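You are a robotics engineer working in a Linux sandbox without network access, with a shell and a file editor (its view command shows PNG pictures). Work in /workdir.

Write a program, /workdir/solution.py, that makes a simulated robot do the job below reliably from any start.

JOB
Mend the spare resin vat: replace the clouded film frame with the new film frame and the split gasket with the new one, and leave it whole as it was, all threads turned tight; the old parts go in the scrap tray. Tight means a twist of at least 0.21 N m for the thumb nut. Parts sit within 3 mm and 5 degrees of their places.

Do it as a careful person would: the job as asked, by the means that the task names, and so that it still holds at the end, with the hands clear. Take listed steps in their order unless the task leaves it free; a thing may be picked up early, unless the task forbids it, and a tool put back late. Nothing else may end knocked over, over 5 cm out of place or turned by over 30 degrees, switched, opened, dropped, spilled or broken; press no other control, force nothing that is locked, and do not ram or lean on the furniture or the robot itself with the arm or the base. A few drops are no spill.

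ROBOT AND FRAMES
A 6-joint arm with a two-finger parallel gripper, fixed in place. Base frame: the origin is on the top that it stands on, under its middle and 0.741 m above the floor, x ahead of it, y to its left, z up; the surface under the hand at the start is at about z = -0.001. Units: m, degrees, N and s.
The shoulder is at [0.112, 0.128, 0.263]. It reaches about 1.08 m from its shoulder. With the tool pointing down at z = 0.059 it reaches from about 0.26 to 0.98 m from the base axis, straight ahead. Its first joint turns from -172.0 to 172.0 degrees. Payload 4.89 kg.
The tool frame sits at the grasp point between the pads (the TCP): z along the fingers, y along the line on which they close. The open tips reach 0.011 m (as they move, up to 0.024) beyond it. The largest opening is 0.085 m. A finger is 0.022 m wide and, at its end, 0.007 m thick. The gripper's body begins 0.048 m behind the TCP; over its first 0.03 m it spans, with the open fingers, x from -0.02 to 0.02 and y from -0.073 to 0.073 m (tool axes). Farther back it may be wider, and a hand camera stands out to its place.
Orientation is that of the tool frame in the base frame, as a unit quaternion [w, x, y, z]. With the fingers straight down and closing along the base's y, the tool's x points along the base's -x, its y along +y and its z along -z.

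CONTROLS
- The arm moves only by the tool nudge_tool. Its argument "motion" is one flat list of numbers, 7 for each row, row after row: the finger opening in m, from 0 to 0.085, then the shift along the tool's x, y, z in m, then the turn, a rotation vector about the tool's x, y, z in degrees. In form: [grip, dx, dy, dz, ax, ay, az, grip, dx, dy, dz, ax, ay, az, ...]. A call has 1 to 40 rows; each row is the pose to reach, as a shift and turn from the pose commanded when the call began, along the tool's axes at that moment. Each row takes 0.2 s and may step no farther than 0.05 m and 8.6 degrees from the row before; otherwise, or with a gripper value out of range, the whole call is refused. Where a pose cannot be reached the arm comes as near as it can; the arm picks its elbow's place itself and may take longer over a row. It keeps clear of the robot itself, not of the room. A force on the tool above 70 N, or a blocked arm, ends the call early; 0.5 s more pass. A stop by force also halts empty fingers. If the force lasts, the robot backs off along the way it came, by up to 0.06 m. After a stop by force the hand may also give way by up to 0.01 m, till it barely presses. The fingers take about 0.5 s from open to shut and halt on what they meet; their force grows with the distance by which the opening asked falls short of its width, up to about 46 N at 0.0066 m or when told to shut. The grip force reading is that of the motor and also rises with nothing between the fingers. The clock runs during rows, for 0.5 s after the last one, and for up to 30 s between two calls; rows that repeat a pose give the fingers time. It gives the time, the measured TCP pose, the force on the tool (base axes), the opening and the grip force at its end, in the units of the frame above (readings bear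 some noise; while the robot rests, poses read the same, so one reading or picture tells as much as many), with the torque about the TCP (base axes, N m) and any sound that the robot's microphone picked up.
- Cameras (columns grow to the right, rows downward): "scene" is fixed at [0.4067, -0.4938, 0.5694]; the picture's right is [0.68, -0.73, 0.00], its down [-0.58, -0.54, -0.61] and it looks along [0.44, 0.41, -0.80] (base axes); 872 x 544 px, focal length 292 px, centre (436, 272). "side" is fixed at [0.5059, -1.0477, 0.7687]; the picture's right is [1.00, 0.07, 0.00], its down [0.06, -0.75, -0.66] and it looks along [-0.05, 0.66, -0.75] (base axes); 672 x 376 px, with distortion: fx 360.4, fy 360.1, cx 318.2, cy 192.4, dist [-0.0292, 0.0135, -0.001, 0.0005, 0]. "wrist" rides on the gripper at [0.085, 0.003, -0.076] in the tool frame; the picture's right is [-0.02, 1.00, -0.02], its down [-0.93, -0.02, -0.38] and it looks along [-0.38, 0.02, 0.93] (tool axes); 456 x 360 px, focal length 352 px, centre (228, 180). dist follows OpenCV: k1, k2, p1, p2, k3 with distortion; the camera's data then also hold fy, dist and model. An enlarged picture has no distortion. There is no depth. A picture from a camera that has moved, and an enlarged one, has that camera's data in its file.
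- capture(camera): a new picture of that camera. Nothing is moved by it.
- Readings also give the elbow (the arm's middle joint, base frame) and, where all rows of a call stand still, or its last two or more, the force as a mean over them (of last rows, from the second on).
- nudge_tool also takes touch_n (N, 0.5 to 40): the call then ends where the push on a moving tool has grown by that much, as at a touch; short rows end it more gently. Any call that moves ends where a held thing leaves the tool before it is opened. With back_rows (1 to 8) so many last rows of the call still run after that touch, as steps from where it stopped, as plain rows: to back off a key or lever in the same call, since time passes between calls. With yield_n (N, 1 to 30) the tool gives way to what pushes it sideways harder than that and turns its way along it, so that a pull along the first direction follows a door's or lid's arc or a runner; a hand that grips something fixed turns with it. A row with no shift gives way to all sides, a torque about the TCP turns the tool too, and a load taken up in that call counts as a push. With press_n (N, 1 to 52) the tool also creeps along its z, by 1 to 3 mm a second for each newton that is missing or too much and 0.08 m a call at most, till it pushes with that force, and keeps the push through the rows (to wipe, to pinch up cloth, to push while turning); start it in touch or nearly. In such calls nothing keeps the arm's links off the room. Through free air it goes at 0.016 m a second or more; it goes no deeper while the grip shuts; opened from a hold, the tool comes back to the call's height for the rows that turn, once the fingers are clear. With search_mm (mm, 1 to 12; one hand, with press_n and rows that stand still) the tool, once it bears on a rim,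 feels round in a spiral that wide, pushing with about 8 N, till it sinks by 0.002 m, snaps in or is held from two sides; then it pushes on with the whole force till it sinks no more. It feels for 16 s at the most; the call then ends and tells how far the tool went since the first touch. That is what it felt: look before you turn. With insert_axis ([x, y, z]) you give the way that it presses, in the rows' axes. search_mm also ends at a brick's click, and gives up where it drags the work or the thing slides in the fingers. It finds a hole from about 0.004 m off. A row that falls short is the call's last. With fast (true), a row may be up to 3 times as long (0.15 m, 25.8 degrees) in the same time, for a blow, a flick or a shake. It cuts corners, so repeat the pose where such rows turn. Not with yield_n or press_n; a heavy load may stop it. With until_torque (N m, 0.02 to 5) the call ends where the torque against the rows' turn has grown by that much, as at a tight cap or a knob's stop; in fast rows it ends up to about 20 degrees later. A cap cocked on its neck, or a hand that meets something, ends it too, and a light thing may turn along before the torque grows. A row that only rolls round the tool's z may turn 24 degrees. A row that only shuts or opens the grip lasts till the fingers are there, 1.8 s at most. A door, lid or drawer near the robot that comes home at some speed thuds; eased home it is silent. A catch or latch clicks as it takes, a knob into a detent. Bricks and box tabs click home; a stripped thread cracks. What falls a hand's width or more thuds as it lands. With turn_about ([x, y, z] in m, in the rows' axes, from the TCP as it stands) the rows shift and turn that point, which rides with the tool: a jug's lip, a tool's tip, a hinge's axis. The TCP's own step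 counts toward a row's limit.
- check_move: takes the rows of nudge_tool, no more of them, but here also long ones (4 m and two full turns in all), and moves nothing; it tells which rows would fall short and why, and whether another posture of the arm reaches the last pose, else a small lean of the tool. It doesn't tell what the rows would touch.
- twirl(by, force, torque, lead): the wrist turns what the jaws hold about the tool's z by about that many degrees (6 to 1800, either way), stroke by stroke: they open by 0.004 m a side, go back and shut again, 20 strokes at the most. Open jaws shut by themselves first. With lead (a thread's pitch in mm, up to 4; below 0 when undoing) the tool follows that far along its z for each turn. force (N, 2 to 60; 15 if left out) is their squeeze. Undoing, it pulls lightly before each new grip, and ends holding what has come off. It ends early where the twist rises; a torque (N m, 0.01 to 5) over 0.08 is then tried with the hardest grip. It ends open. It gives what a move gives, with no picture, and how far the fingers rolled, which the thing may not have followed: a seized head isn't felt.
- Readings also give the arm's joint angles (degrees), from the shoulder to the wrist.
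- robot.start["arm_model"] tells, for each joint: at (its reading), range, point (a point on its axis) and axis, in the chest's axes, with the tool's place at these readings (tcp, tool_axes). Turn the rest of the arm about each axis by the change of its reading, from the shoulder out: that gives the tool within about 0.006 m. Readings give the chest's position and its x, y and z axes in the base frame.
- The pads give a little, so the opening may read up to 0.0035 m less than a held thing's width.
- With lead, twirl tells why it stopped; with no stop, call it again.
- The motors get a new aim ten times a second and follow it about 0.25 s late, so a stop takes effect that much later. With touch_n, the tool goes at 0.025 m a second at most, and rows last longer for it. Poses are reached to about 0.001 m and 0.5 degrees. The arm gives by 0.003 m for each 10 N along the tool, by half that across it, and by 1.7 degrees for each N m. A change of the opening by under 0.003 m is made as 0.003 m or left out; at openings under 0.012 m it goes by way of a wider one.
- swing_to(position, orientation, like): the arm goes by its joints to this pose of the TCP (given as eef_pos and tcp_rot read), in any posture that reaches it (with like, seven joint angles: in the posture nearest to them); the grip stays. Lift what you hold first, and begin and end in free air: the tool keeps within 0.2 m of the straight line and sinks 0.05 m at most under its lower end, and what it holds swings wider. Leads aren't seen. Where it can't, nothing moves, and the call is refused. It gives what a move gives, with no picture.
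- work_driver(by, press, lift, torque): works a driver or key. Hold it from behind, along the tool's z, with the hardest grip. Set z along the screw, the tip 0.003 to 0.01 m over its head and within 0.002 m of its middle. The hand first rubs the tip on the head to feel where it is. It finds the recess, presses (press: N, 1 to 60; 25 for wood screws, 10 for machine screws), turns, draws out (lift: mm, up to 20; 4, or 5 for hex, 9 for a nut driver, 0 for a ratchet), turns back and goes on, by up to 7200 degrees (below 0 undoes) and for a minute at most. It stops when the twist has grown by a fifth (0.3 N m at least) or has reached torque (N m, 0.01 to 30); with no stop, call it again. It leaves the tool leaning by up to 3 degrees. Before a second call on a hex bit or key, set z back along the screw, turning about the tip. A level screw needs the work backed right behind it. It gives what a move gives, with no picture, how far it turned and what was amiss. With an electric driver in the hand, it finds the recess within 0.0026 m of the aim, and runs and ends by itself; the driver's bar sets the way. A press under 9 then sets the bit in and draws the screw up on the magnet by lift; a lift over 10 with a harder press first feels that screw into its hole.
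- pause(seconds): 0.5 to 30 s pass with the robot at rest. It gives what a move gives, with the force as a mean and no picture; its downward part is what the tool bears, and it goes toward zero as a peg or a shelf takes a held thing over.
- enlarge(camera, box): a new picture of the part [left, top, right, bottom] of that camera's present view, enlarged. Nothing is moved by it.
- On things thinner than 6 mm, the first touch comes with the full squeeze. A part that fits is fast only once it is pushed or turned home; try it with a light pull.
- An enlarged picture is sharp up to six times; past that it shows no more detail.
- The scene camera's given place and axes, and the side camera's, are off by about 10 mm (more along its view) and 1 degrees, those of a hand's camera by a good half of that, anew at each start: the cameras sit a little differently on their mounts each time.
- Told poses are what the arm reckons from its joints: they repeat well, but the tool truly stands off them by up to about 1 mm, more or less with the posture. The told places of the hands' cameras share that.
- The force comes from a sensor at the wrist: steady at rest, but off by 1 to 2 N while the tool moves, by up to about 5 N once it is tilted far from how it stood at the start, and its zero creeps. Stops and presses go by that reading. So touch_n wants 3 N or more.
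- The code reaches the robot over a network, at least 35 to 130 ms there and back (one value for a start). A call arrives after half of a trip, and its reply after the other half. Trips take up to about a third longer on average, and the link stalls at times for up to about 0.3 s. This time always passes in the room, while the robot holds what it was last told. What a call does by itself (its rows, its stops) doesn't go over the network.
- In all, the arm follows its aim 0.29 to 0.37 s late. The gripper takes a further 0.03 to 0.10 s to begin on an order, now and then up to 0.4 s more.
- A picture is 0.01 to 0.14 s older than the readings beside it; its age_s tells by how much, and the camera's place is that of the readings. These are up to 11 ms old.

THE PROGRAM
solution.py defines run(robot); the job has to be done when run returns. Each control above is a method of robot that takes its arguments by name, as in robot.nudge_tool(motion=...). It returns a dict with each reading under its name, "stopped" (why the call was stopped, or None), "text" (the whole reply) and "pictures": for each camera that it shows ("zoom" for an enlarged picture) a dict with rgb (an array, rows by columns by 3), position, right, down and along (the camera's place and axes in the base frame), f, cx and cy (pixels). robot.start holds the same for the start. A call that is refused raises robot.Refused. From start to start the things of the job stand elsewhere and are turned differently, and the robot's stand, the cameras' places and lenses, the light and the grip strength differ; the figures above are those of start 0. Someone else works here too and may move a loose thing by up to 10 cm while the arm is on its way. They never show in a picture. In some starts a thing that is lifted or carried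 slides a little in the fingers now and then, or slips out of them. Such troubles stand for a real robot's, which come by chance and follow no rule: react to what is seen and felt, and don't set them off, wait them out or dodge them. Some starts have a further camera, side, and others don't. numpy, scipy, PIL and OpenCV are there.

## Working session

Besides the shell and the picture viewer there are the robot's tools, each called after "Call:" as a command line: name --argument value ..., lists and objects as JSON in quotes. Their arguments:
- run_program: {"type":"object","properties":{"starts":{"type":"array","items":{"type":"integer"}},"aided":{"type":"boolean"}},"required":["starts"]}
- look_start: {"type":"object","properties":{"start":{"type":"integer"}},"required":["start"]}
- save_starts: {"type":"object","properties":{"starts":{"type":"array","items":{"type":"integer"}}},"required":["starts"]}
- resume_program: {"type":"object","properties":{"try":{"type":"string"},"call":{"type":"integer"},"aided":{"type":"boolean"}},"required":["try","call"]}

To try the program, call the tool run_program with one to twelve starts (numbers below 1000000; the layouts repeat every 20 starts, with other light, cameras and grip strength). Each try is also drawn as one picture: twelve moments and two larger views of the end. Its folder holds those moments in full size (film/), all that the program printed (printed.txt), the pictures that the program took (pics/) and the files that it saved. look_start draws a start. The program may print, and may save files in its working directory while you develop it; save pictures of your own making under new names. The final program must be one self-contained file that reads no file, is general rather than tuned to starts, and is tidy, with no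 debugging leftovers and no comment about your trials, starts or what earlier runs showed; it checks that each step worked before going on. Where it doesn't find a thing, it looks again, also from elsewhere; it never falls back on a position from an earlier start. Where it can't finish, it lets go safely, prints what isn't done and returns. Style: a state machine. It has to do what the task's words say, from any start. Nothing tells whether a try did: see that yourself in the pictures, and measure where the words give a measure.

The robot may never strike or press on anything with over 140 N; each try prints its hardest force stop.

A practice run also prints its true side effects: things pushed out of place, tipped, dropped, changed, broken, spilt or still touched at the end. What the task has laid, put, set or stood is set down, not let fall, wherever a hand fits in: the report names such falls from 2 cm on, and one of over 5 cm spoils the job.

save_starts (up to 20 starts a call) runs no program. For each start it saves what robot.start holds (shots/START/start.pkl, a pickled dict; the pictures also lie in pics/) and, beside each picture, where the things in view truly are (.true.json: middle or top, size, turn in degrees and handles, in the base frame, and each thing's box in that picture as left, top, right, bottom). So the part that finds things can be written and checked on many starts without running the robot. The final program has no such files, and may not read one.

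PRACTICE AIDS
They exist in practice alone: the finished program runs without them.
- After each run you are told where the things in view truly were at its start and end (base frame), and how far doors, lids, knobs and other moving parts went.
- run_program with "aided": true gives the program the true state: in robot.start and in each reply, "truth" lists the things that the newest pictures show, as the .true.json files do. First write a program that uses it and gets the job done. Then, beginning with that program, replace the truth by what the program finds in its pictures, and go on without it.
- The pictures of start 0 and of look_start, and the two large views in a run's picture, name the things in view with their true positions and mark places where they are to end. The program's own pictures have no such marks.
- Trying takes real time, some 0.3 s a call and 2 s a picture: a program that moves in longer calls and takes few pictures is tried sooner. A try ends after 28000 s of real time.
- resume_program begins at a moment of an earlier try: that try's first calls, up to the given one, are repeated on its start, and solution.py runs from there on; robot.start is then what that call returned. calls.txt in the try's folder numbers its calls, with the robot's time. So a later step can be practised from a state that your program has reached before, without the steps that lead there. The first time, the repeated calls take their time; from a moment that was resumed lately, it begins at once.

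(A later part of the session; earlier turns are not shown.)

```bash
cd /workdir && cat src/d_bench.py
```

```text
# ---------------------------------------------------------------------------- bench

@dataclass(eq=False)
class Part:
    """A part of the vat. The fingertips go to its hold and close along its y axis."""
    name: str
    shape: Shape
    seat: tuple
    hold: tuple
    thickness: float
    place: np.ndarray = None


OPEN_FINGER = lattice((-0.03, 0.022), (0.033, 0.09), (-0.03, 0.018))
MAP_CELL = 0.005


class Bench:
    """What is known about the table and the things on it, and the looking that tells it."""

    def __init__(self, robot, arm):
        self.robot, self.arm = robot, arm
        self.mount = inverse(arm.pose) @ View(robot.start["pictures"]["wrist"]).frame
        self.mount_error = np.eye(4)
        self.fixed_cameras = [name for name in ("scene", "side") if name in robot.start["pictures"]]
        self.scale, self.table = 1.02, 0.0
        self.carrier = Part("carrier", CARRIER, (0, 0, 0), (-0.045, 0.0495, 0.002), 0.022)
        self.old_frame = Part("clouded frame", OLD_FRAME, (0, 0, 0.01), (0, TAB_Y, 0.006), 0.005)
        self.new_frame = Part("new frame", NEW_FRAME, (0, 0, 0.01), (0, TAB_Y, 0.006), 0.005)
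        tab = (GASKET_TAB_X, TAB_Y, 0.006)
        self.old_gasket = Part("split gasket", OLD_GASKET, (0, 0, 0.013), tab, 0.005)
        self.new_gasket = Part("new gasket", NEW_GASKET, (0, 0, 0.013), tab, 0.005)
        self.body = Part("vat body", BODY, (0, 0, 0.016), (0, WALL_Y, 0.018), 0.0085)
        self.cover = Part("dust cover", COVER, (0, 0, 0.043), (0, 0, 0.0125), 0.014)
        self.nuts = [Part("thumb nut", NUT, (x, 0, 0.049), (0, 0, 0.005), 0.025) for x in (STUD_X, -STUD_X)]
        self.worn, self.spares = [self.old_frame, self.old_gasket], [self.new_frame, self.new_gasket]
        self.stack = [self.carrier, self.old_frame, self.old_gasket, self.body, *self.nuts, self.cover]
        self.parts = self.stack + self.spares
        self.leaflet = np.zeros((0, 3))
        self.tray = self.tray_size = self.map = self.open_table = None

    def seat(self, part, carrier=None):
        """Where a part belongs on the carrier."""
        return (self.carrier.place if carrier is None else carrier) @ pose(self.scale * np.array(part.seat))

    def set_vat(self, carrier):
        for part in self.stack:
            part.place = self.seat(part, carrier)

    def settle_vat(self):
        """A vat with nothing under it stands flat on the table."""
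        if not self.trapped():
            self.set_vat(self.flat(self.carrier.place))

    def flat(self, place):
        return level((*place[:2, 3], self.table), yaw_of(place))

    # -- taking pictures

    def picture(self):
        view = View(self.robot.capture(camera="wrist")["pictures"]["wrist"])
        view.frame = view.frame @ self.mount_error
        for side in (1, -1):
            view.hide(apply(self.arm.pose, OPEN_FINGER * (1, side, 1)))
        view.hide(self.leaflet)
        return view

    def aimed(self, tool, target, distance, aside=0.0):
        """The tool, shifted so that its camera has the target in view at this distance."""
        ahead = apply(tool @ self.mount, distance * np.array([aside, -0.1, 1]))
        return pose(target[:3, 3] - ahead) @ tool

    def look_at(self, target, distance, earlier=()):
        """A picture of a place, taken from elsewhere than the earlier ones."""
        options = []
        for lean, yaw in itertools.product((0, 15, -12, 28), (90, 270, 0, 180)):
            tool = yawed(yaw_of(target) + yaw) @ HAND_DOWN @ pose(turn=(0, lean, 0))
            wanted = self.aimed(tool, target, distance)
            tool = within_reach(wanted)
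            cost = (self.arm.strain(tool) + abs(lean) / 15 + 0.5 * (yaw % 180 == 0)
                    + 10 * apart(tool, wanted) / distance + abs(Posture(tool).roll - self.arm.roll) / 300
                    + 3 * sum(apart(tool @ self.mount, view.frame) < 0.12 for view in earlier))
            options.append((cost, tool))
        for _, tool in cheapest(options):
            way = self.arm.route(tool)
            if way:
                self.arm.opening = WIDE_OPEN
                self.arm.follow(way)
                return self.picture()
        raise Setback("there is no place to look from")

    def circle(self, target, stations):
        """Pictures of a place from those stations (roll, lean, distance, aside) that are free."""
        views = []
        for roll, lean, distance, aside in stations:
            tool = target
            for _ in range(3):
                tool = hanging(tool[:3, 3], roll) @ pose(turn=(0, lean, 0))
                tool = within_reach(self.aimed(tool, target, distance, aside))
            way = self.arm.gap(tool) > 0.025 and Posture(tool).possible and self.arm.route(tool)
            if way:
                self.arm.follow(way)
                views.append(self.picture())
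        return views

    def from_afar(self, shape, height):
        """Rough places of a shape in the fixed cameras, the likeliest first."""
        found = []
        for name in self.fixed_cameras:
            view = View(self.robot.capture(camera=name)["pictures"][name])
            found += spot(shape, self.scale, [view], np.array([0.1, 0, self.table + height]), 1.0)
        return [place for _, place in cheapest((-score, place) for score, place in found if score > 0.45)]

    # -- the first look round

    def sight_vat(self):
        """The rough place of the vat's cover, confirmed by the wrist camera."""
        ahead = np.degrees(np.arctan2(self.arm.pose[1, 3], self.arm.pose[0, 3]))
        sweep = [yawed(ahead + turn) @ pose((reach, 0, 0.04))
                 for turn in (0, 40, -40, 80, -80) for reach in (0.4, 0.75)]
        for guess in self.from_afar(COVER, 0.04)[:3] + sweep:
            try:
                found = spot(COVER, self.scale, [self.look_at(guess, 0.5)], guess[:3, 3], 0.3)
            except Setback:
                continue
            if found and found[0][0] > 0.65:
                return found[0][1]
        raise Setback("the vat is not to be seen")

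    def calibrate(self, views):
        """Fit the cover, the parts' size and the wrist camera's true seat to the views."""
        place, scale, error, support = fit(COVER, self.scale, self.cover.place, views,
                                           ("height", "tilt", "scale", "mount"), COARSE)
        if support < 0.7:
            raise Setback("the views of the vat do not agree")
        for view in views:
            view.frame = view.frame @ error
        self.scale, self.mount_error = scale[0], self.mount_error @ error
        self.set_vat(place @ pose(-self.scale * np.array(self.cover.seat)))

    def survey(self):
        cover = self.sight_vat()
        reach = np.clip(apart(cover, pose(SHOULDER)), 0.45, 0.7)
        above = SHOULDER * (1, 1, 0) + reach * outward(cover) + 0.45 * UP
        rolls = np.arange(-165, 166, 30)[::1 if self.arm.roll < 0 else -1]
        views = []
        for roll in rolls:
            self.arm.travel(hanging(above, roll))
            views.append(self.picture())
        found = spot(COVER, self.scale, views, cover[:3, 3], 0.15)
        if not found:
            raise Setback("the vat is gone")
        self.cover.place = cover = found[0][1]
        views += self.circle(cover, [(roll, lean, 0.46, aside) for roll, lean in ((rolls[-1], 0), (0, 12))
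                                     for aside in (0.38, -0.38)])
        self.calibrate(views)
        self.table = self.carrier.place[2, 3]
        marks = triangulate(views)
        marks = marks[(np.abs(marks[:, 2] - self.table - 0.16) < 0.13)
                      & (np.linalg.norm((marks - cover[:3, 3])[:, :2], axis=1) > 0.15)]
        self.leaflet = leaning_card(marks, self.table, cover[:3, 3])
        self.arm.obstacles = cKDTree(np.vstack([STAND.data, self.leaflet]))
        for view in views:
            view.hide(self.leaflet)
        views += self.circle(cover, [(90, 28, 0.23, 0), (75, 0, 0.23, 0), (-90, 28, 0.23, 0), (-105, 0, 0.23, 0)])
        self.calibrate(views)
        for view in views:
            self.hide(view, self.stack)
        for part in self.spares:
            part.place = fit(part.shape, self.scale, self.sight(part.shape, views), views, ("height",))[0]
        heights = [part.place[2, 3] for part in (self.carrier, *self.spares)]
        self.table = min(np.median(heights), min(heights) + 0.0005)
        for part in self.spares:
            part.place = self.same_way(self.flat(part.place), self.carrier.place)
        self.settle_vat()
        self.tray = self.sight(TRAY, views)
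        self.map_table(views)

    def sight(self, shape, views):
        """The rough place of a thing that lies on the table."""
        found = spot(shape, self.scale, views, self.flat(self.carrier.place)[:3, 3], 0.6)
        places = [place for score, place in found if score > 0.25] or self.from_afar(shape, 0)
        if not places:
            raise Setback(f"the {shape.colour} thing is not to be seen")
        return places[0]

    def map_table(self, views):
        """Map how far each spot is from the table's edge and from whatever is not a part."""
        self.map = grid(self.flat(self.carrier.place)[:3, 3], 0.55, MAP_CELL)
        paleness, seen = [overhead(views, self.map, colour)[0] for colour in ("pale", "any")]
        slope = np.stack(np.gradient(paleness)[::-1], axis=2) * ndimage.minimum_filter(seen, 5)[..., None]
        edges = []
        for yaw in range(360):
            outward = yawed(yaw)[:2, 0]
            out = (self.map - self.carrier.place[:3, 3])[..., :2] @ outward
            steps, cuts = np.histogram(out, np.arange(0.04, 0.5, 0.01), weights=slope @ outward)
            edges.append((steps.min(), out < cuts[steps.argmin()] - 0.005))
        free = (paleness > 0.62) | (self.room_from(self.parts, self.map) < 0.025)
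        free = ndimage.binary_closing(free, iterations=3) & cheapest(edges)[0][1]
        self.open_table = MAP_CELL * ndimage.distance_transform_edt(free)

    # -- keeping track

    def hide(self, view, parts):
        for part in parts:
            for solid in part.shape.solids:
                view.hide(apply(part.place, self.scale * Shape("", [solid]).points))

    @staticmethod
    def same_way(place, like):
        """The pose of a part that looks alike both ways round, turned as nearly as it can be like another."""
        return place @ yawed(180 * (abs(wrap(yaw_of(place) - yaw_of(like))) > 90))

    def match(self, part, views, radius, heights, free=()):
        """The best place of a part in the views near where it was, or None."""
        twins = [other for other in self.parts if other is not part and (
            other.shape is part.shape or other not in self.stack and part.shape.colour == "grey")]
        guesses = [(-score, guess) for z in heights
                   for score, guess in spot(part.shape, self.scale, views, np.append(part.place[:2, 3], z), radius)
                   if score > 0.3 and all(apart(guess, twin.place) > 0.02 for twin in twins)]
        starts = [part.place]
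        for _, guess in cheapest(guesses)[:4]:
            guess = self.same_way(guess, part.place)
            if not free:
                guess = pose(guess[:3, 3] - part.place[:3, 3]) @ part.place @ yawed(
                    0 if part.shape.round else yaw_of(guess) - yaw_of(part.place))
            shifts = (0, 0.007, -0.007) if part is self.body else [0]
            starts += [guess @ pose(shift) for shift in lattice(shifts, shifts, [0])]
        place, _, _, support = max((fit(part.shape, self.scale, start, views, free) for start in starts),
                                   key=lambda result: result[3])
        return place if guesses and support > 0.45 else None

    def views_of(self, part, *distances):
        views = []
        for distance in distances:
            views.append(self.look_at(raised(part.place, part.shape.face), distance, views))
            if part in self.spares:
                self.hide(views[-1], self.stack)
            if part is self.body:
                self.hide(views[-1], self.nuts)
        return views

    def find(self, part):
        """Bring a part's place up to date. Where it isn't as expected, look farther and from elsewhere."""
        expected, near = part.place, 0.22 if part.shape.round else 0.28
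        views = self.views_of(part, near, near)
        aslant = tilt_of(expected) > 0.5 or part in self.stack and self.trapped()
        place = self.search(part, views, 0.03) if aslant else self.match(part, views, 0.03, [expected[2, 3]])
        if place is not None and apart(place, expected) < 0.004:
            part.place = place
            return
        for distances, radius in (((0.42, 0.42), 0.16), ((0.55, 0.55, 0.55), 0.45)):
            place = self.search(part, self.views_of(part, *distances), radius)
            if place is not None:
                part.place = place
                place = self.search(part, self.views_of(part, near, near), 0.03)
            part.place = expected if place is None else place
            if place is not None:
                return
        raise Setback(f"the {part.name} is not to be seen")

    def search(self, part, views, radius):
        """Like match, for a part that may lie aslant or on top of something."""
        place = self.match(part, views, radius, self.table + np.array([0, 0.016, 0.033, 0.05]), ("height", "tilt"))
        for z in (self.table, self.table + self.scale * part.seat[2]):
            if place is not None and abs(place[2, 3] - z) < 0.0025 and tilt_of(place) < 2 + 6 * part.shape.round:
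                return level((*place[:2, 3], z), yaw_of(place))
        return place

    def find_vat(self):
        """Find the topmost big part of the vat, and let the others follow if it has moved."""
        top = [part for part in self.stack if part not in self.nuts][-1]
        self.find(top)
        rigid = top is self.carrier or any(nut in self.stack for nut in self.nuts)
        if self.off_seat(top) > 0.0025 and (rigid or abs((top.place - self.seat(top))[2, 3]) < 0.003):
            self.set_vat(top.place @ pose(-self.scale * np.array(top.seat)))
            self.settle_vat()

    def off_seat(self, part):
        """How far the worse end of a part is from where it belongs."""
        seat = self.seat(part)
        ends = lattice([0] if part.shape.round else (STUD_X, -STUD_X), [0], [0])
        return np.linalg.norm(apply(self.same_way(part.place, seat), ends) - apply(seat, ends), axis=1).max()

    def find_tray(self):
        views = [self.look_at(self.tray @ yawed(90), 0.48)]
        for _ in range(3):
            views.append(self.look_at(self.tray @ yawed(90), 0.48, views))
            for _, guess in spot(TRAY, 1.0, views, self.tray[:3, 3], 0.25)[:1]:
                self.tray, self.tray_size, _, support = fit(TRAY, 1.0, guess, views, ("sides",), COARSE)
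                if support > 0.55:
                    return
        raise Setback("the scrap tray is not to be seen")

    # -- room on the table

    def room_from(self, parts, points):
        """How far points lie outside the footprints of the parts."""
        return -self.scale * np.max([
            part.shape.depth(apply(inverse(self.flat(part.place)), points)[..., :2] / self.scale, False)
            for part in parts], axis=0)

    def room(self, parts, points):
        """How much bare table there is round a grid of points, given the parts that lie there."""
        cells = (points - self.map[0, 0]) / MAP_CELL
        return np.minimum(sample(self.open_table, cells), self.room_from(parts, points))

    def overlaps_vat(self, part):
        return self.room_from([self.carrier], apply(part.place, self.scale * part.shape.points)).min() < 0.001

    def tray_margin(self, part, place):
        """How far inside the tray's rim a part lies at this place."""
        outline = apply(inverse(self.tray) @ place, self.scale * part.shape.points)
        return TRAY.depth((outline / self.tray_size)[:, :2]).min()

    def in_tray(self, part):
        self.find_tray()
        return self.tray_margin(part, part.place) > 0.003

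    def trapped(self):
        """The spare parts that reach under the vat."""
        return [part for part in self.spares if self.overlaps_vat(part)]

    def check_room(self, place):
        """Look at a spot that should be bare, and take whatever has come there off the map."""
        view = self.look_at(place, 0.42)
        self.hide(view, self.parts)
        strays = ndimage.binary_opening(overhead([view], self.map, "gaudy")[0] > 0.5, np.ones((3, 3)))
        self.open_table = MAP_CELL * ndimage.distance_transform_edt((self.open_table > 0) & ~strays)

    def free_places(self, part, others, margin, turns):
        """Places on the table for a part, as (cost, pose): near, little turned and roomy is best."""
        room = self.room(others, self.map)
        distance = np.linalg.norm(self.map - self.flat(self.carrier.place)[:3, 3], axis=2)
        reach = np.linalg.norm((self.map - SHOULDER)[..., :2], axis=2)
        patch = grid(np.zeros(3), self.scale * np.linalg.norm(part.shape.half), MAP_CELL)
        options = []
        for turn in turns:
            yaw = yaw_of(part.place) + turn
            footprint = part.shape.depth(apply(yawed(-yaw), patch)[..., :2] / self.scale, False) > 0
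            gap = cv2.erode(room, np.uint8(footprint))
            cost = (10 * distance + abs(turn) / 60 + 100 * np.maximum(0, margin - gap)
                    + np.interp(reach, (0.2, 0.38, 0.84, 0.92, 1.1), (11, 0, 0, 5, 40)))
            best = (gap > 0.006) & (cost == ndimage.minimum_filter(cost, 7))
            options += [(cost[at], level(self.map[at], yaw)) for at in zip(*np.nonzero(best))]
        return cheapest(options)[:20]
```

```bash
cd /workdir && cat src/a_geometry.py src/b_arm.py
```

```text
"""Mend the spare resin vat: swap its film frame and gasket and close it up again.

The job is a state machine (class Job). Arm does the moving, and Bench keeps track of where the
things are. Poses are 4 x 4 matrices in the base frame; lengths are in metres, angles in degrees.
"""
import itertools
from contextlib import suppress
from dataclasses import dataclass, replace

import cv2
import numpy as np
from scipy import ndimage
from scipy.spatial import cKDTree
from scipy.spatial.transform import Rotation

UP = np.array([0.0, 0.0, 1.0])


class Setback(Exception):
    """A step did not work, and may be tried again."""


# ---------------------------------------------------------------------------- geometry

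def pose(place=(0, 0, 0), turn=(0, 0, 0)):
    """The pose with this origin and this rotation vector."""
    result = np.eye(4)
    result[:3, :3] = Rotation.from_rotvec(turn, degrees=True).as_matrix()
    result[:3, 3] = place
    return result


def level(place, yaw):
    return pose(place, (0, 0, yaw))


def yawed(angle):
    return pose(turn=(0, 0, angle))


def raised(frame, height):
    return pose(UP * height) @ frame


def apply(frame, points):
    return np.asarray(points) @ frame[:3, :3].T + frame[:3, 3]


def turn_of(frame):
    return Rotation.from_matrix(frame[:3, :3]).as_rotvec(degrees=True)


def yaw_of(frame):
    return np.degrees(np.arctan2(frame[1, 0], frame[0, 0]))


def tilt_of(frame):
    return np.degrees(np.arccos(np.clip(frame[2, 2], -1, 1)))


def wrap(angle, period=360):
    return (angle + period / 2) % period - period / 2


def unit(vector):
    return vector / np.linalg.norm(vector, axis=-1, keepdims=True)


def apart(one, other):
    """The level distance between two poses."""
    return np.linalg.norm(one[:2, 3] - other[:2, 3])


def lattice(*axes):
    """All points with these x, y and z values."""
    return np.array(list(itertools.product(*axes)), float)


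def cheapest(options):
    """The options, tuples that begin with a cost, in order; the impossible ones are left out."""
    return sorted((option for option in options if np.isfinite(option[0])), key=lambda o: o[0])


inverse = np.linalg.inv
HAND_DOWN = pose(turn=(180, 0, 0))


# ---------------------------------------------------------------------------- arm

SHOULDER = np.array([0.06, 0.0, 0.263])
UPPER_ARM, FOREARM, WRIST_OFFSET, WRIST_LINK, HAND_LENGTH = 0.425, 0.392, 0.134, 0.1, 0.242
ROLL_LIMIT = 168
WIDE_OPEN = 0.085
FINGERTIP = 0.0245
HAND_BALLS = np.array([  # x, y, z in the tool frame, and radius
    (0, 0.03, -0.035, 0.022), (0, -0.03, -0.035, 0.022), (0, 0.04, -0.07, 0.03),
    (0, -0.04, -0.07, 0.03), (0, 0, -0.11, 0.045), (0, 0, -0.17, 0.045),
    (0.095, 0, -0.095, 0.035), (-0.055, 0, -0.13, 0.03), (0, 0, 0.005, 0.012)])
STAND = cKDTree(lattice(np.linspace(-0.155, 0.155, 32), np.linspace(-0.215, 0.135, 36), np.linspace(0.06, 0.1, 5)))


class Posture:
    """How the arm stands, elbow up, when the tool is at a pose."""

    def __init__(self, tool):
        self.tool = tool
        along = tool[:3, 2]
        self.wrist = tool[:3, 3] - HAND_LENGTH * along
        x, y, _ = self.wrist - SHOULDER
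        swing = np.arctan2(y, x) - np.arcsin(min(1, WRIST_OFFSET / np.hypot(x, y)))
        self.left = np.array([-np.sin(swing), np.cos(swing), 0])
        back = unit(np.cross(self.left, along))
        self.knuckle = self.wrist + WRIST_LINK * back
        self.forearm_end = self.knuckle - WRIST_OFFSET * self.left
        self.stretch = np.linalg.norm(self.forearm_end - SHOULDER)
        self.ahead = np.cross(self.left, UP) @ (self.forearm_end - SHOULDER)
        self.swing = np.degrees(swing)
        self.roll = np.degrees(np.arctan2(np.cross(back, tool[:3, 0]) @ along, back @ tool[:3, 0]))

    @property
    def possible(self):
        return 0.125 < self.stretch < 0.808 and self.ahead > 0.09 and abs(self.roll) < ROLL_LIMIT + 3

    def clearance(self, obstacles):
        """The least gap between hand, wrist or forearm and a tree of obstacle points."""
        line = unit(self.forearm_end - SHOULDER)
        out = (UPPER_ARM ** 2 - FOREARM ** 2 + self.stretch ** 2) / (2 * self.stretch)
        rise = np.sqrt(max(0, UPPER_ARM ** 2 - out ** 2))
        elbow = SHOULDER + out * line + rise * np.cross(line, self.left)
        links = np.vstack([np.linspace(elbow, self.forearm_end, 9),
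                           np.linspace(self.forearm_end, self.knuckle, 4), self.wrist])
        centres = np.vstack([apply(self.tool, HAND_BALLS[:, :3]), links])
        radii = np.append(HAND_BALLS[:, 3], np.full(len(links), 0.06))
        return np.min(obstacles.query(centres)[0] - radii)


def hanging(place, roll):
    """The tool pointing down at a place, with the wrist at this roll."""
    tool = pose(place) @ HAND_DOWN
    return tool @ yawed(roll - Posture(tool).roll)


def outward(frame):
    """The level direction from the robot's axis to a pose."""
    return unit((frame[:3, 3] - SHOULDER) * (1, 1, 0))


def within_reach(tool):
    """The pose, shifted towards or away from the robot's axis till the arm gets there."""
    for _ in range(30):
        posture = Posture(tool)
        if posture.stretch < 0.8 and posture.ahead > 0.13:
            break
        tool = pose(outward(tool) * (-0.01 if posture.stretch > 0.5 else 0.01)) @ tool
    return tool


def line(start, goal, step=0.04, turn_step=8):
    """Poses on the straight way from start to goal."""
    shift, turn = goal[:3, 3] - start[:3, 3], turn_of(inverse(start) @ goal)
    count = int(max(np.linalg.norm(shift) / step, np.linalg.norm(turn) / turn_step)) + 1
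    return [pose(shift * t) @ start @ pose(turn=turn * t) for t in np.arange(1, count + 1) / count]


def arc(start, goal, step=0.04, turn_step=7.5):
    """Poses on a way round the robot's axis on which the wrist's roll stays in its range."""
    first, last = Posture(start), Posture(goal)
    change = goal @ inverse(start)
    rough = (last.swing - last.roll) - (first.swing - first.roll)
    twist = np.degrees(np.arctan2(change[1, 0] - change[0, 1], change[0, 0] + change[1, 1]))
    twist = rough + wrap(twist - rough)
    lean = turn_of(yawed(-twist) @ change)
    ends = [frame[:3, 3] - SHOULDER for frame in (start, goal)]
    a, b = [np.array([np.hypot(x, y), np.arctan2(y, x), z]) for x, y, z in ends]
    length = np.linalg.norm((b - a) * (1, max(a[0], b[0]), 1))
    count = int(max(length / step, np.hypot(twist, np.linalg.norm(lean)) / turn_step)) + 1
    way = []
    for t in np.arange(1, count + 1) / count:
        radius, bearing, z = a + t * (b - a)
        frame = yawed(t * twist) @ pose(turn=t * lean) @ start
        frame[:3, 3] = SHOULDER + (radius * np.cos(bearing), radius * np.sin(bearing), z)
        way.append(frame)
    return way


class Arm:
    """Moves the tool through poses of the base frame and keeps the latest reading."""

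    def __init__(self, robot):
        self.robot = robot
        self.reading = robot.start
        self.aim = self.pose
        self.opening = min(WIDE_OPEN, robot.start["width"])
        self.obstacles = STAND

    @property
    def pose(self):
        w, x, y, z = self.reading["tcp_rot"]
        return pose(self.reading["eef_pos"], Rotation.from_quat([x, y, z, w]).as_rotvec(degrees=True))

    @property
    def width(self):
        return self.reading["width"]

    @property
    def roll(self):
        return self.reading["joint angles"][-1]

    @property
    def twist(self):
        """The torque against a clockwise turn of the tool."""
        return -self.pose[:3, 2] @ self.reading["wrist_torque"]

    def gap(self, tool, load=None, obstacles=None):
        """The least gap between the obstacles and the arm or a load, given as points of the tool."""
        obstacles = obstacles or self.obstacles
        gap = Posture(tool).clearance(obstacles)
        return gap if load is None else min(gap, obstacles.query(apply(tool, load))[0].min())

    def strain(self, tool, load=None):
        """How unwelcome a pose is: zero when at ease, infinite when impossible."""
        posture = Posture(tool)
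        if not posture.possible or self.gap(tool, load, STAND) < 0.007:
            return np.inf
        return (100 * max(0, 0.035 - self.gap(tool, load)) + max(0, abs(posture.roll) - 150) / 20
                + 60 * max(0, posture.stretch - 0.785, 0.15 - posture.ahead))

    def rows(self, poses):
        rows, before = [], np.zeros(3)
        for frame in poses:
            step = inverse(self.aim) @ frame
            turn = turn_of(step)
            if np.linalg.norm(turn - before) > 180:
                turn += 360 * unit(-turn if np.linalg.norm(turn) > 60 else before)
            rows += [self.opening, *step[:3, 3], *turn]
            before = turn
        return [float(value) for value in rows]

    def route(self, goal, load=None, further=()):
        """The lowest way to a goal that is clear and within reach, as are any further poses; or None."""
        wanted = min(0.03, self.gap(self.aim, load), self.gap(goal, load)) - 0.005
        options = []
        for height in (0, 0.2, 0.3, 0.4):
            first, last = [within_reach(raised(end, height - end[2, 3])) if end[2, 3] < height else end
                           for end in (self.aim, goal)]
            corners = [self.aim, first, *map(within_reach, arc(first, last)[:-1]), last, goal]
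            way = [tool for a, b in zip(corners, corners[1:]) if a is not b for tool in line(a, b, 0.046)]
            if min(self.gap(tool, load, STAND) for tool in way) > min(0.007, wanted):
                options.append((max(0, wanted - min(self.gap(tool, load) for tool in way)), way))
        for _, way in cheapest(options):
            reply = self.robot.check_move(motion=self.rows(way[::-3][::-1] + list(further)))
            if not reply.get("would fall short"):
                return way
        return None

    def follow(self, poses, **options):
        """Go through the poses. Returns whether a touch or twist that was asked for came first."""
        for first in range(0, len(poses), 22):
            part = poses[first:first + 22]
            self.reading = self.robot.nudge_tool(motion=self.rows(part), **options)
            stopped = self.reading["stopped"]
            if "out of reach" in self.reading["text"]:
                self.aim = self.pose
                raise Setback("the arm fell short")
            if stopped or "press_n" in options:
                self.aim = self.pose
                if stopped and (not options or "left the tool" in stopped):
                    raise Setback(stopped)
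                return True
            miss = inverse(part[-1]) @ self.pose
            trust = 0.3 if np.linalg.norm(self.reading["contact_force"]) < 2 else 0
            self.aim = part[-1] @ pose(trust * miss[:3, 3], trust * turn_of(miss))
        return False

    def go(self, goal, step=0.04, **options):
        return self.follow(line(self.aim, goal, step), **options)

    def feel(self, goal, force, near=0.0):
        """Go gently towards a goal till the way is barred. Returns whether it was.

        A touch farther than near from the goal counts only if the tool then gets no further.
        """
        stops = []
        while self.go(goal, 0.004, touch_n=force):
            stops.append(np.linalg.norm((goal - self.pose)[:3, 3]))
            if stops[-1] < near or len(stops) > 1 and stops[-1] > stops[-2] - 0.001:
                return True
        return False

    def travel(self, goal, load=None):
        way = self.route(goal, load)
        if not way:
            raise Setback("the arm cannot get there")
        self.follow(way)

    def roll_to(self, roll, lead=0.0, step=23.5, **options):
        """Roll the wrist, advancing by the lead with each full turn."""
        turn = roll - self.roll
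        turns = np.linspace(0, turn, int(abs(turn) / step) + 2)[1:]
        return self.follow([self.aim @ level(UP * lead * t / 360, t) for t in turns], **options)

    def grip(self, opening):
        self.opening = opening
        self.follow([self.aim])
        return self.width

    def force(self):
        """The mean force on the tool at rest."""
        self.reading = self.robot.pause(seconds=0.5)
        return np.array(self.reading.get("mean force", self.reading["contact_force"]))
```

View /workdir/runs/035_start12/z0_90_55.png

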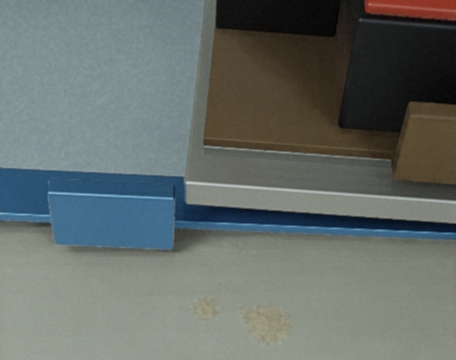

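View /workdir/runs/035_start7/z0_240_55.png

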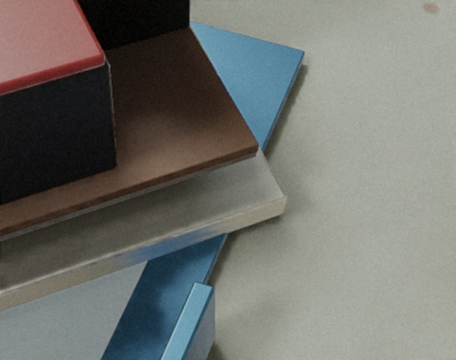

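```bash
cd /workdir && cat build.py && cat dev.py && cat tmp/p55.py
```

```text
"""build.py final | build.py [stop=N] [resume=runs/X/state_N.pkl] [extra=file]"""
import sys,glob,base64,zlib
a=dict(x.split('=') for x in sys.argv[1:] if '=' in x)
s=''.join(open(f).read() for f in sorted(glob.glob('/workdir/src/*.py')))
if 'final' not in sys.argv:
    r=a.get('resume'); n=int(r.split('_')[-1][:-4]) if r else 0
    s+=f"\n\nSTOP={a.get('stop',0)}; CALL0={n}; CHEAT={a.get('cheat',0)}\nRESUME={base64.b64encode(open(r,'rb').read()) if r else None!r}\n"
    s+=open(a['extra']).read() if 'extra' in a else "def EXTRA(job): job.run()\n"
    s+=open('/workdir/devsrc/wrap.py').read()
open('/workdir/solution.py','w').write(s); compile(s,'solution.py','exec'); print(len(s.split('\n')),'lines')
import json,glob,os,sys,pickle,time
exec(''.join(open(f).read() for f in sorted(glob.glob('/workdir/src/*.py'))))
from PIL import Image
np.set_printoptions(suppress=True,precision=4,linewidth=200)
def load(f):
    p=json.load(open(f[:-4]+'.json')); p['rgb']=np.array(Image.open(f).convert('RGB')); v=View(p); v.file=f; v.raw=p['rgb']; return v
def layout(n):
    T={}
    for d in glob.glob('/workdir/shots/*'):
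        if int(d.split('/')[-1])%20!=n%20: continue
        for f in glob.glob(d+'/pics/*.true.json'):
            for t in json.load(open(f))['things']:
                if 'centre' in t or t['name'] not in T: T[t['name']]=t
                if t['name']=='thumb nut': T.setdefault('nuts',set()).add(tuple(t['centre']))
    return T
def draw(v,items,k=3,crop=True):
    im=cv2.resize(v.raw,None,fx=k,fy=k,interpolation=cv2.INTER_CUBIC); allp=[]
    for shape,s,fr in items:
        pts=shape.edges(apply(inverse(fr),v.frame[:3,3])/s)[0]
        for p in v.project(apply(fr,s*pts)):
            q=(p+.5)*k-.5; cv2.circle(im,tuple(int(round(x)) for x in q),1,(0,255,0),-1); allp.append(q)
    if crop and allp:
        a=np.maximum(np.min(allp,0)-20,0).astype(int); b=(np.max(allp,0)+20).astype(int); im=im[a[1]:b[1],a[0]:b[0]]
    return im
def sheet(ims,cols,out='/workdir/tmp/m.png'):
    w=max(i.shape[1] for i in ims); h=max(i.shape[0] for i in ims); M=np.zeros((h*((len(ims)+cols-1)//cols),w*cols,3),np.uint8)
    for k,i in enumerate(ims): M[k//cols*h:k//cols*h+i.shape[0],k%cols*w:k%cols*w+i.shape[1]]=i if i.ndim==3 else i[...,None]
    Image.fromarray(M).save(out)
def hide_fingers(v):
    # nominal mount, for offline use
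    M=np.eye(4); M[:3]=np.array([[-0.02,1,-0.02],[-0.93,-0.02,-0.38],[-0.38,0.02,0.93],[0.085,0.003,-0.076]]).T
    tool=v.frame@inverse(M)
    for sd in(1,-1): v.hide(apply(tool,list(itertools.product((-.03,.022),(sd*.033,sd*.09),(-.03,.018)))))
    return v
def sides(shape,s,f,vs,reach=4):
    "median outward residual in mm for each straight run of the outline"
    D={}
    for v in vs:
        pts,edges,across,_=match_edges(shape,s,f,v,v.frame,reach)
        idx=cKDTree(shape.points).query(pts)[1]; nr=shape.normals[idx]
        p0=v.project(apply(f,s*pts)); g=np.sum((v.project(apply(f,s*(pts+.001*nr)))-p0)*across,1)
        for p,n,r in zip(pts,nr,np.sum((edges-p0)*across,1)/g):
            key=('r',round(float(p[2]*1000),1)) if shape.round or 0.01<abs(n[0])<.99 else ('xy'[int(abs(n[1])>.5)],round(float(p@n*1000),1),round(float(p[2]*1000),1))
            D.setdefault(key,[]).append(r)
    return {k:(round(float(np.median(r)),2),len(r)) for k,r in sorted(D.items()) if len(r)>9}
def true_s(T): return (T['new gasket']['size'][0]+T['vat carrier']['size'][0]+T['dust cover']['size'][0]+T['vat carrier']['size'][1]+T['new gasket']['size'][1])/(.203+.2107+.1376+.1207+.117)
import io
class FakeRobot:
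    class Refused(Exception): pass
def state(f):
    CL={c.__name__:c for c in (Job,Arm,Bench,Hand,Part,Shape,Solid,View)}
    class U(pickle.Unpickler):
        def persistent_load(s,k): return FakeRobot() if k=='robot' else CL.get(k) or globals()[k]
    return U(open(f,'rb')).load()
def states(run): return sorted(glob.glob(f'/workdir/runs/{run}/state_*.pkl'),key=lambda f:int(f.split('_')[-1][:-4]))
def wrists(run,E=None):
    vs=[hide_fingers(load(f)) for f in sorted(glob.glob(f'/workdir/runs/{run}/pics/*wrist.png'),key=lambda f:int(os.path.basename(f).split('_')[0]))[1:]]
    if E is not None:
        for v in vs: v.frame=v.frame@E
    return vs
def case(f):
    c=pickle.load(open(f,'rb')); vs=[]
    for rgb,valid,frame,lens in c['views']:
        v=View.__new__(View); v.rgb=rgb.astype(np.float32); v.valid=valid.astype(np.float32); v.frame=frame; v.lens=lens; v.raw=np.clip(v.rgb*200,0,255).astype(np.uint8); vs.append(v)
    R=FakeRobot(); R.start=pickle.load(open('/workdir/shots/10/start.pkl','rb')); b=Bench(R,Arm(R)); b.scale=c['scale']; b.table=c['table']
    for p,pl in zip(b.parts,c['places']): p.place=pl
    b.stack=[b.parts[i] for i in c['stack']]
    return b,b.parts[c['i']],vs,c
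def cases(pat): return sorted(glob.glob(f'/workdir/runs/{pat}/case_*.pkl'),key=lambda f:(f.split('/')[-2],int(f.split('_')[-1][:-4])))
def cerr(b,part,place,t):
    if place is None or t is None: return None
    return np.append((apply(place,(0,0,b.scale*part.shape.height/2))-t['centre'])*1000,0 if part.shape.round else wrap(yaw_of(place)-t['yaw'],180)).round(1)
def plan_view(b,extra=(),k=4):
    im=cv2.resize(np.uint8((b.open_table>0)*200+30),None,fx=k,fy=k,interpolation=0); im=np.dstack([im]*3)
    P=lambda p:np.round(((np.array(p)-b.map[0,0])[...,:2]/MAP_CELL+.5)*k).astype(np.int32)
    C=dict(red=(255,60,0),blue=(0,80,255),black=(0,0,0),grey=(120,120,120),yellow=(200,160,0),brown=(120,80,0))
    for sh,pl,c in [(p.shape,p.place,C[p.shape.colour]) for p in b.parts]+[(s,p,(0,170,0)) for s,p in extra]:
        for q in P(apply(pl,b.scale*sh.points)): cv2.circle(im,tuple(q.tolist()),1,c,-1)
    for r in (.36,.9,1.0): cv2.circle(im,tuple(P(SHOULDER).tolist()),int(r/MAP_CELL*k),(0,200,200))
    return im[::-1][20*k:-20*k,20*k:-20*k].copy()
from dev import *
j=state('runs/033_start55/state_80.pkl'); b=j.bench; h=j.hand; part=b.cover
def d(t): p=Posture(t); return f"{p.stretch:.3f}/{p.roll:.0f}/{j.arm.strain(t):.1f}"
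print('pick',[d(h.aloft(part.place)@g) for k,g in h.grips(part)])
for c,p in j.parking(part)[:8]:
    print(round(c,1),p[:2,3],round(yaw_of(p)),[d(h.aloft(p)@g) for k,g in h.grips(part) if k>1.5])
room=b.room(j.neighbours(part),b.map)
r=np.linalg.norm((b.map-SHOULDER)[...,:2],axis=2)
patch=grid(np.zeros(3), b.scale*np.linalg.norm(part.shape.half),MAP_CELL)
for yaw in range(0,180,15):
    gap=cv2.erode(room,np.uint8(part.shape.depth(apply(yawed(-yaw),patch)[...,:2]/b.scale,False)>0))
    out=[]
    for lo,hi in((0,.5),(.5,.9),(.9,.97)):
        g=np.where((r>lo)&(r<hi),gap,-1); i=np.unravel_index(g.argmax(),g.shape); out.append((round(g.max(),4),b.map[i][:2].round(3)))
    print(yaw,out)
```

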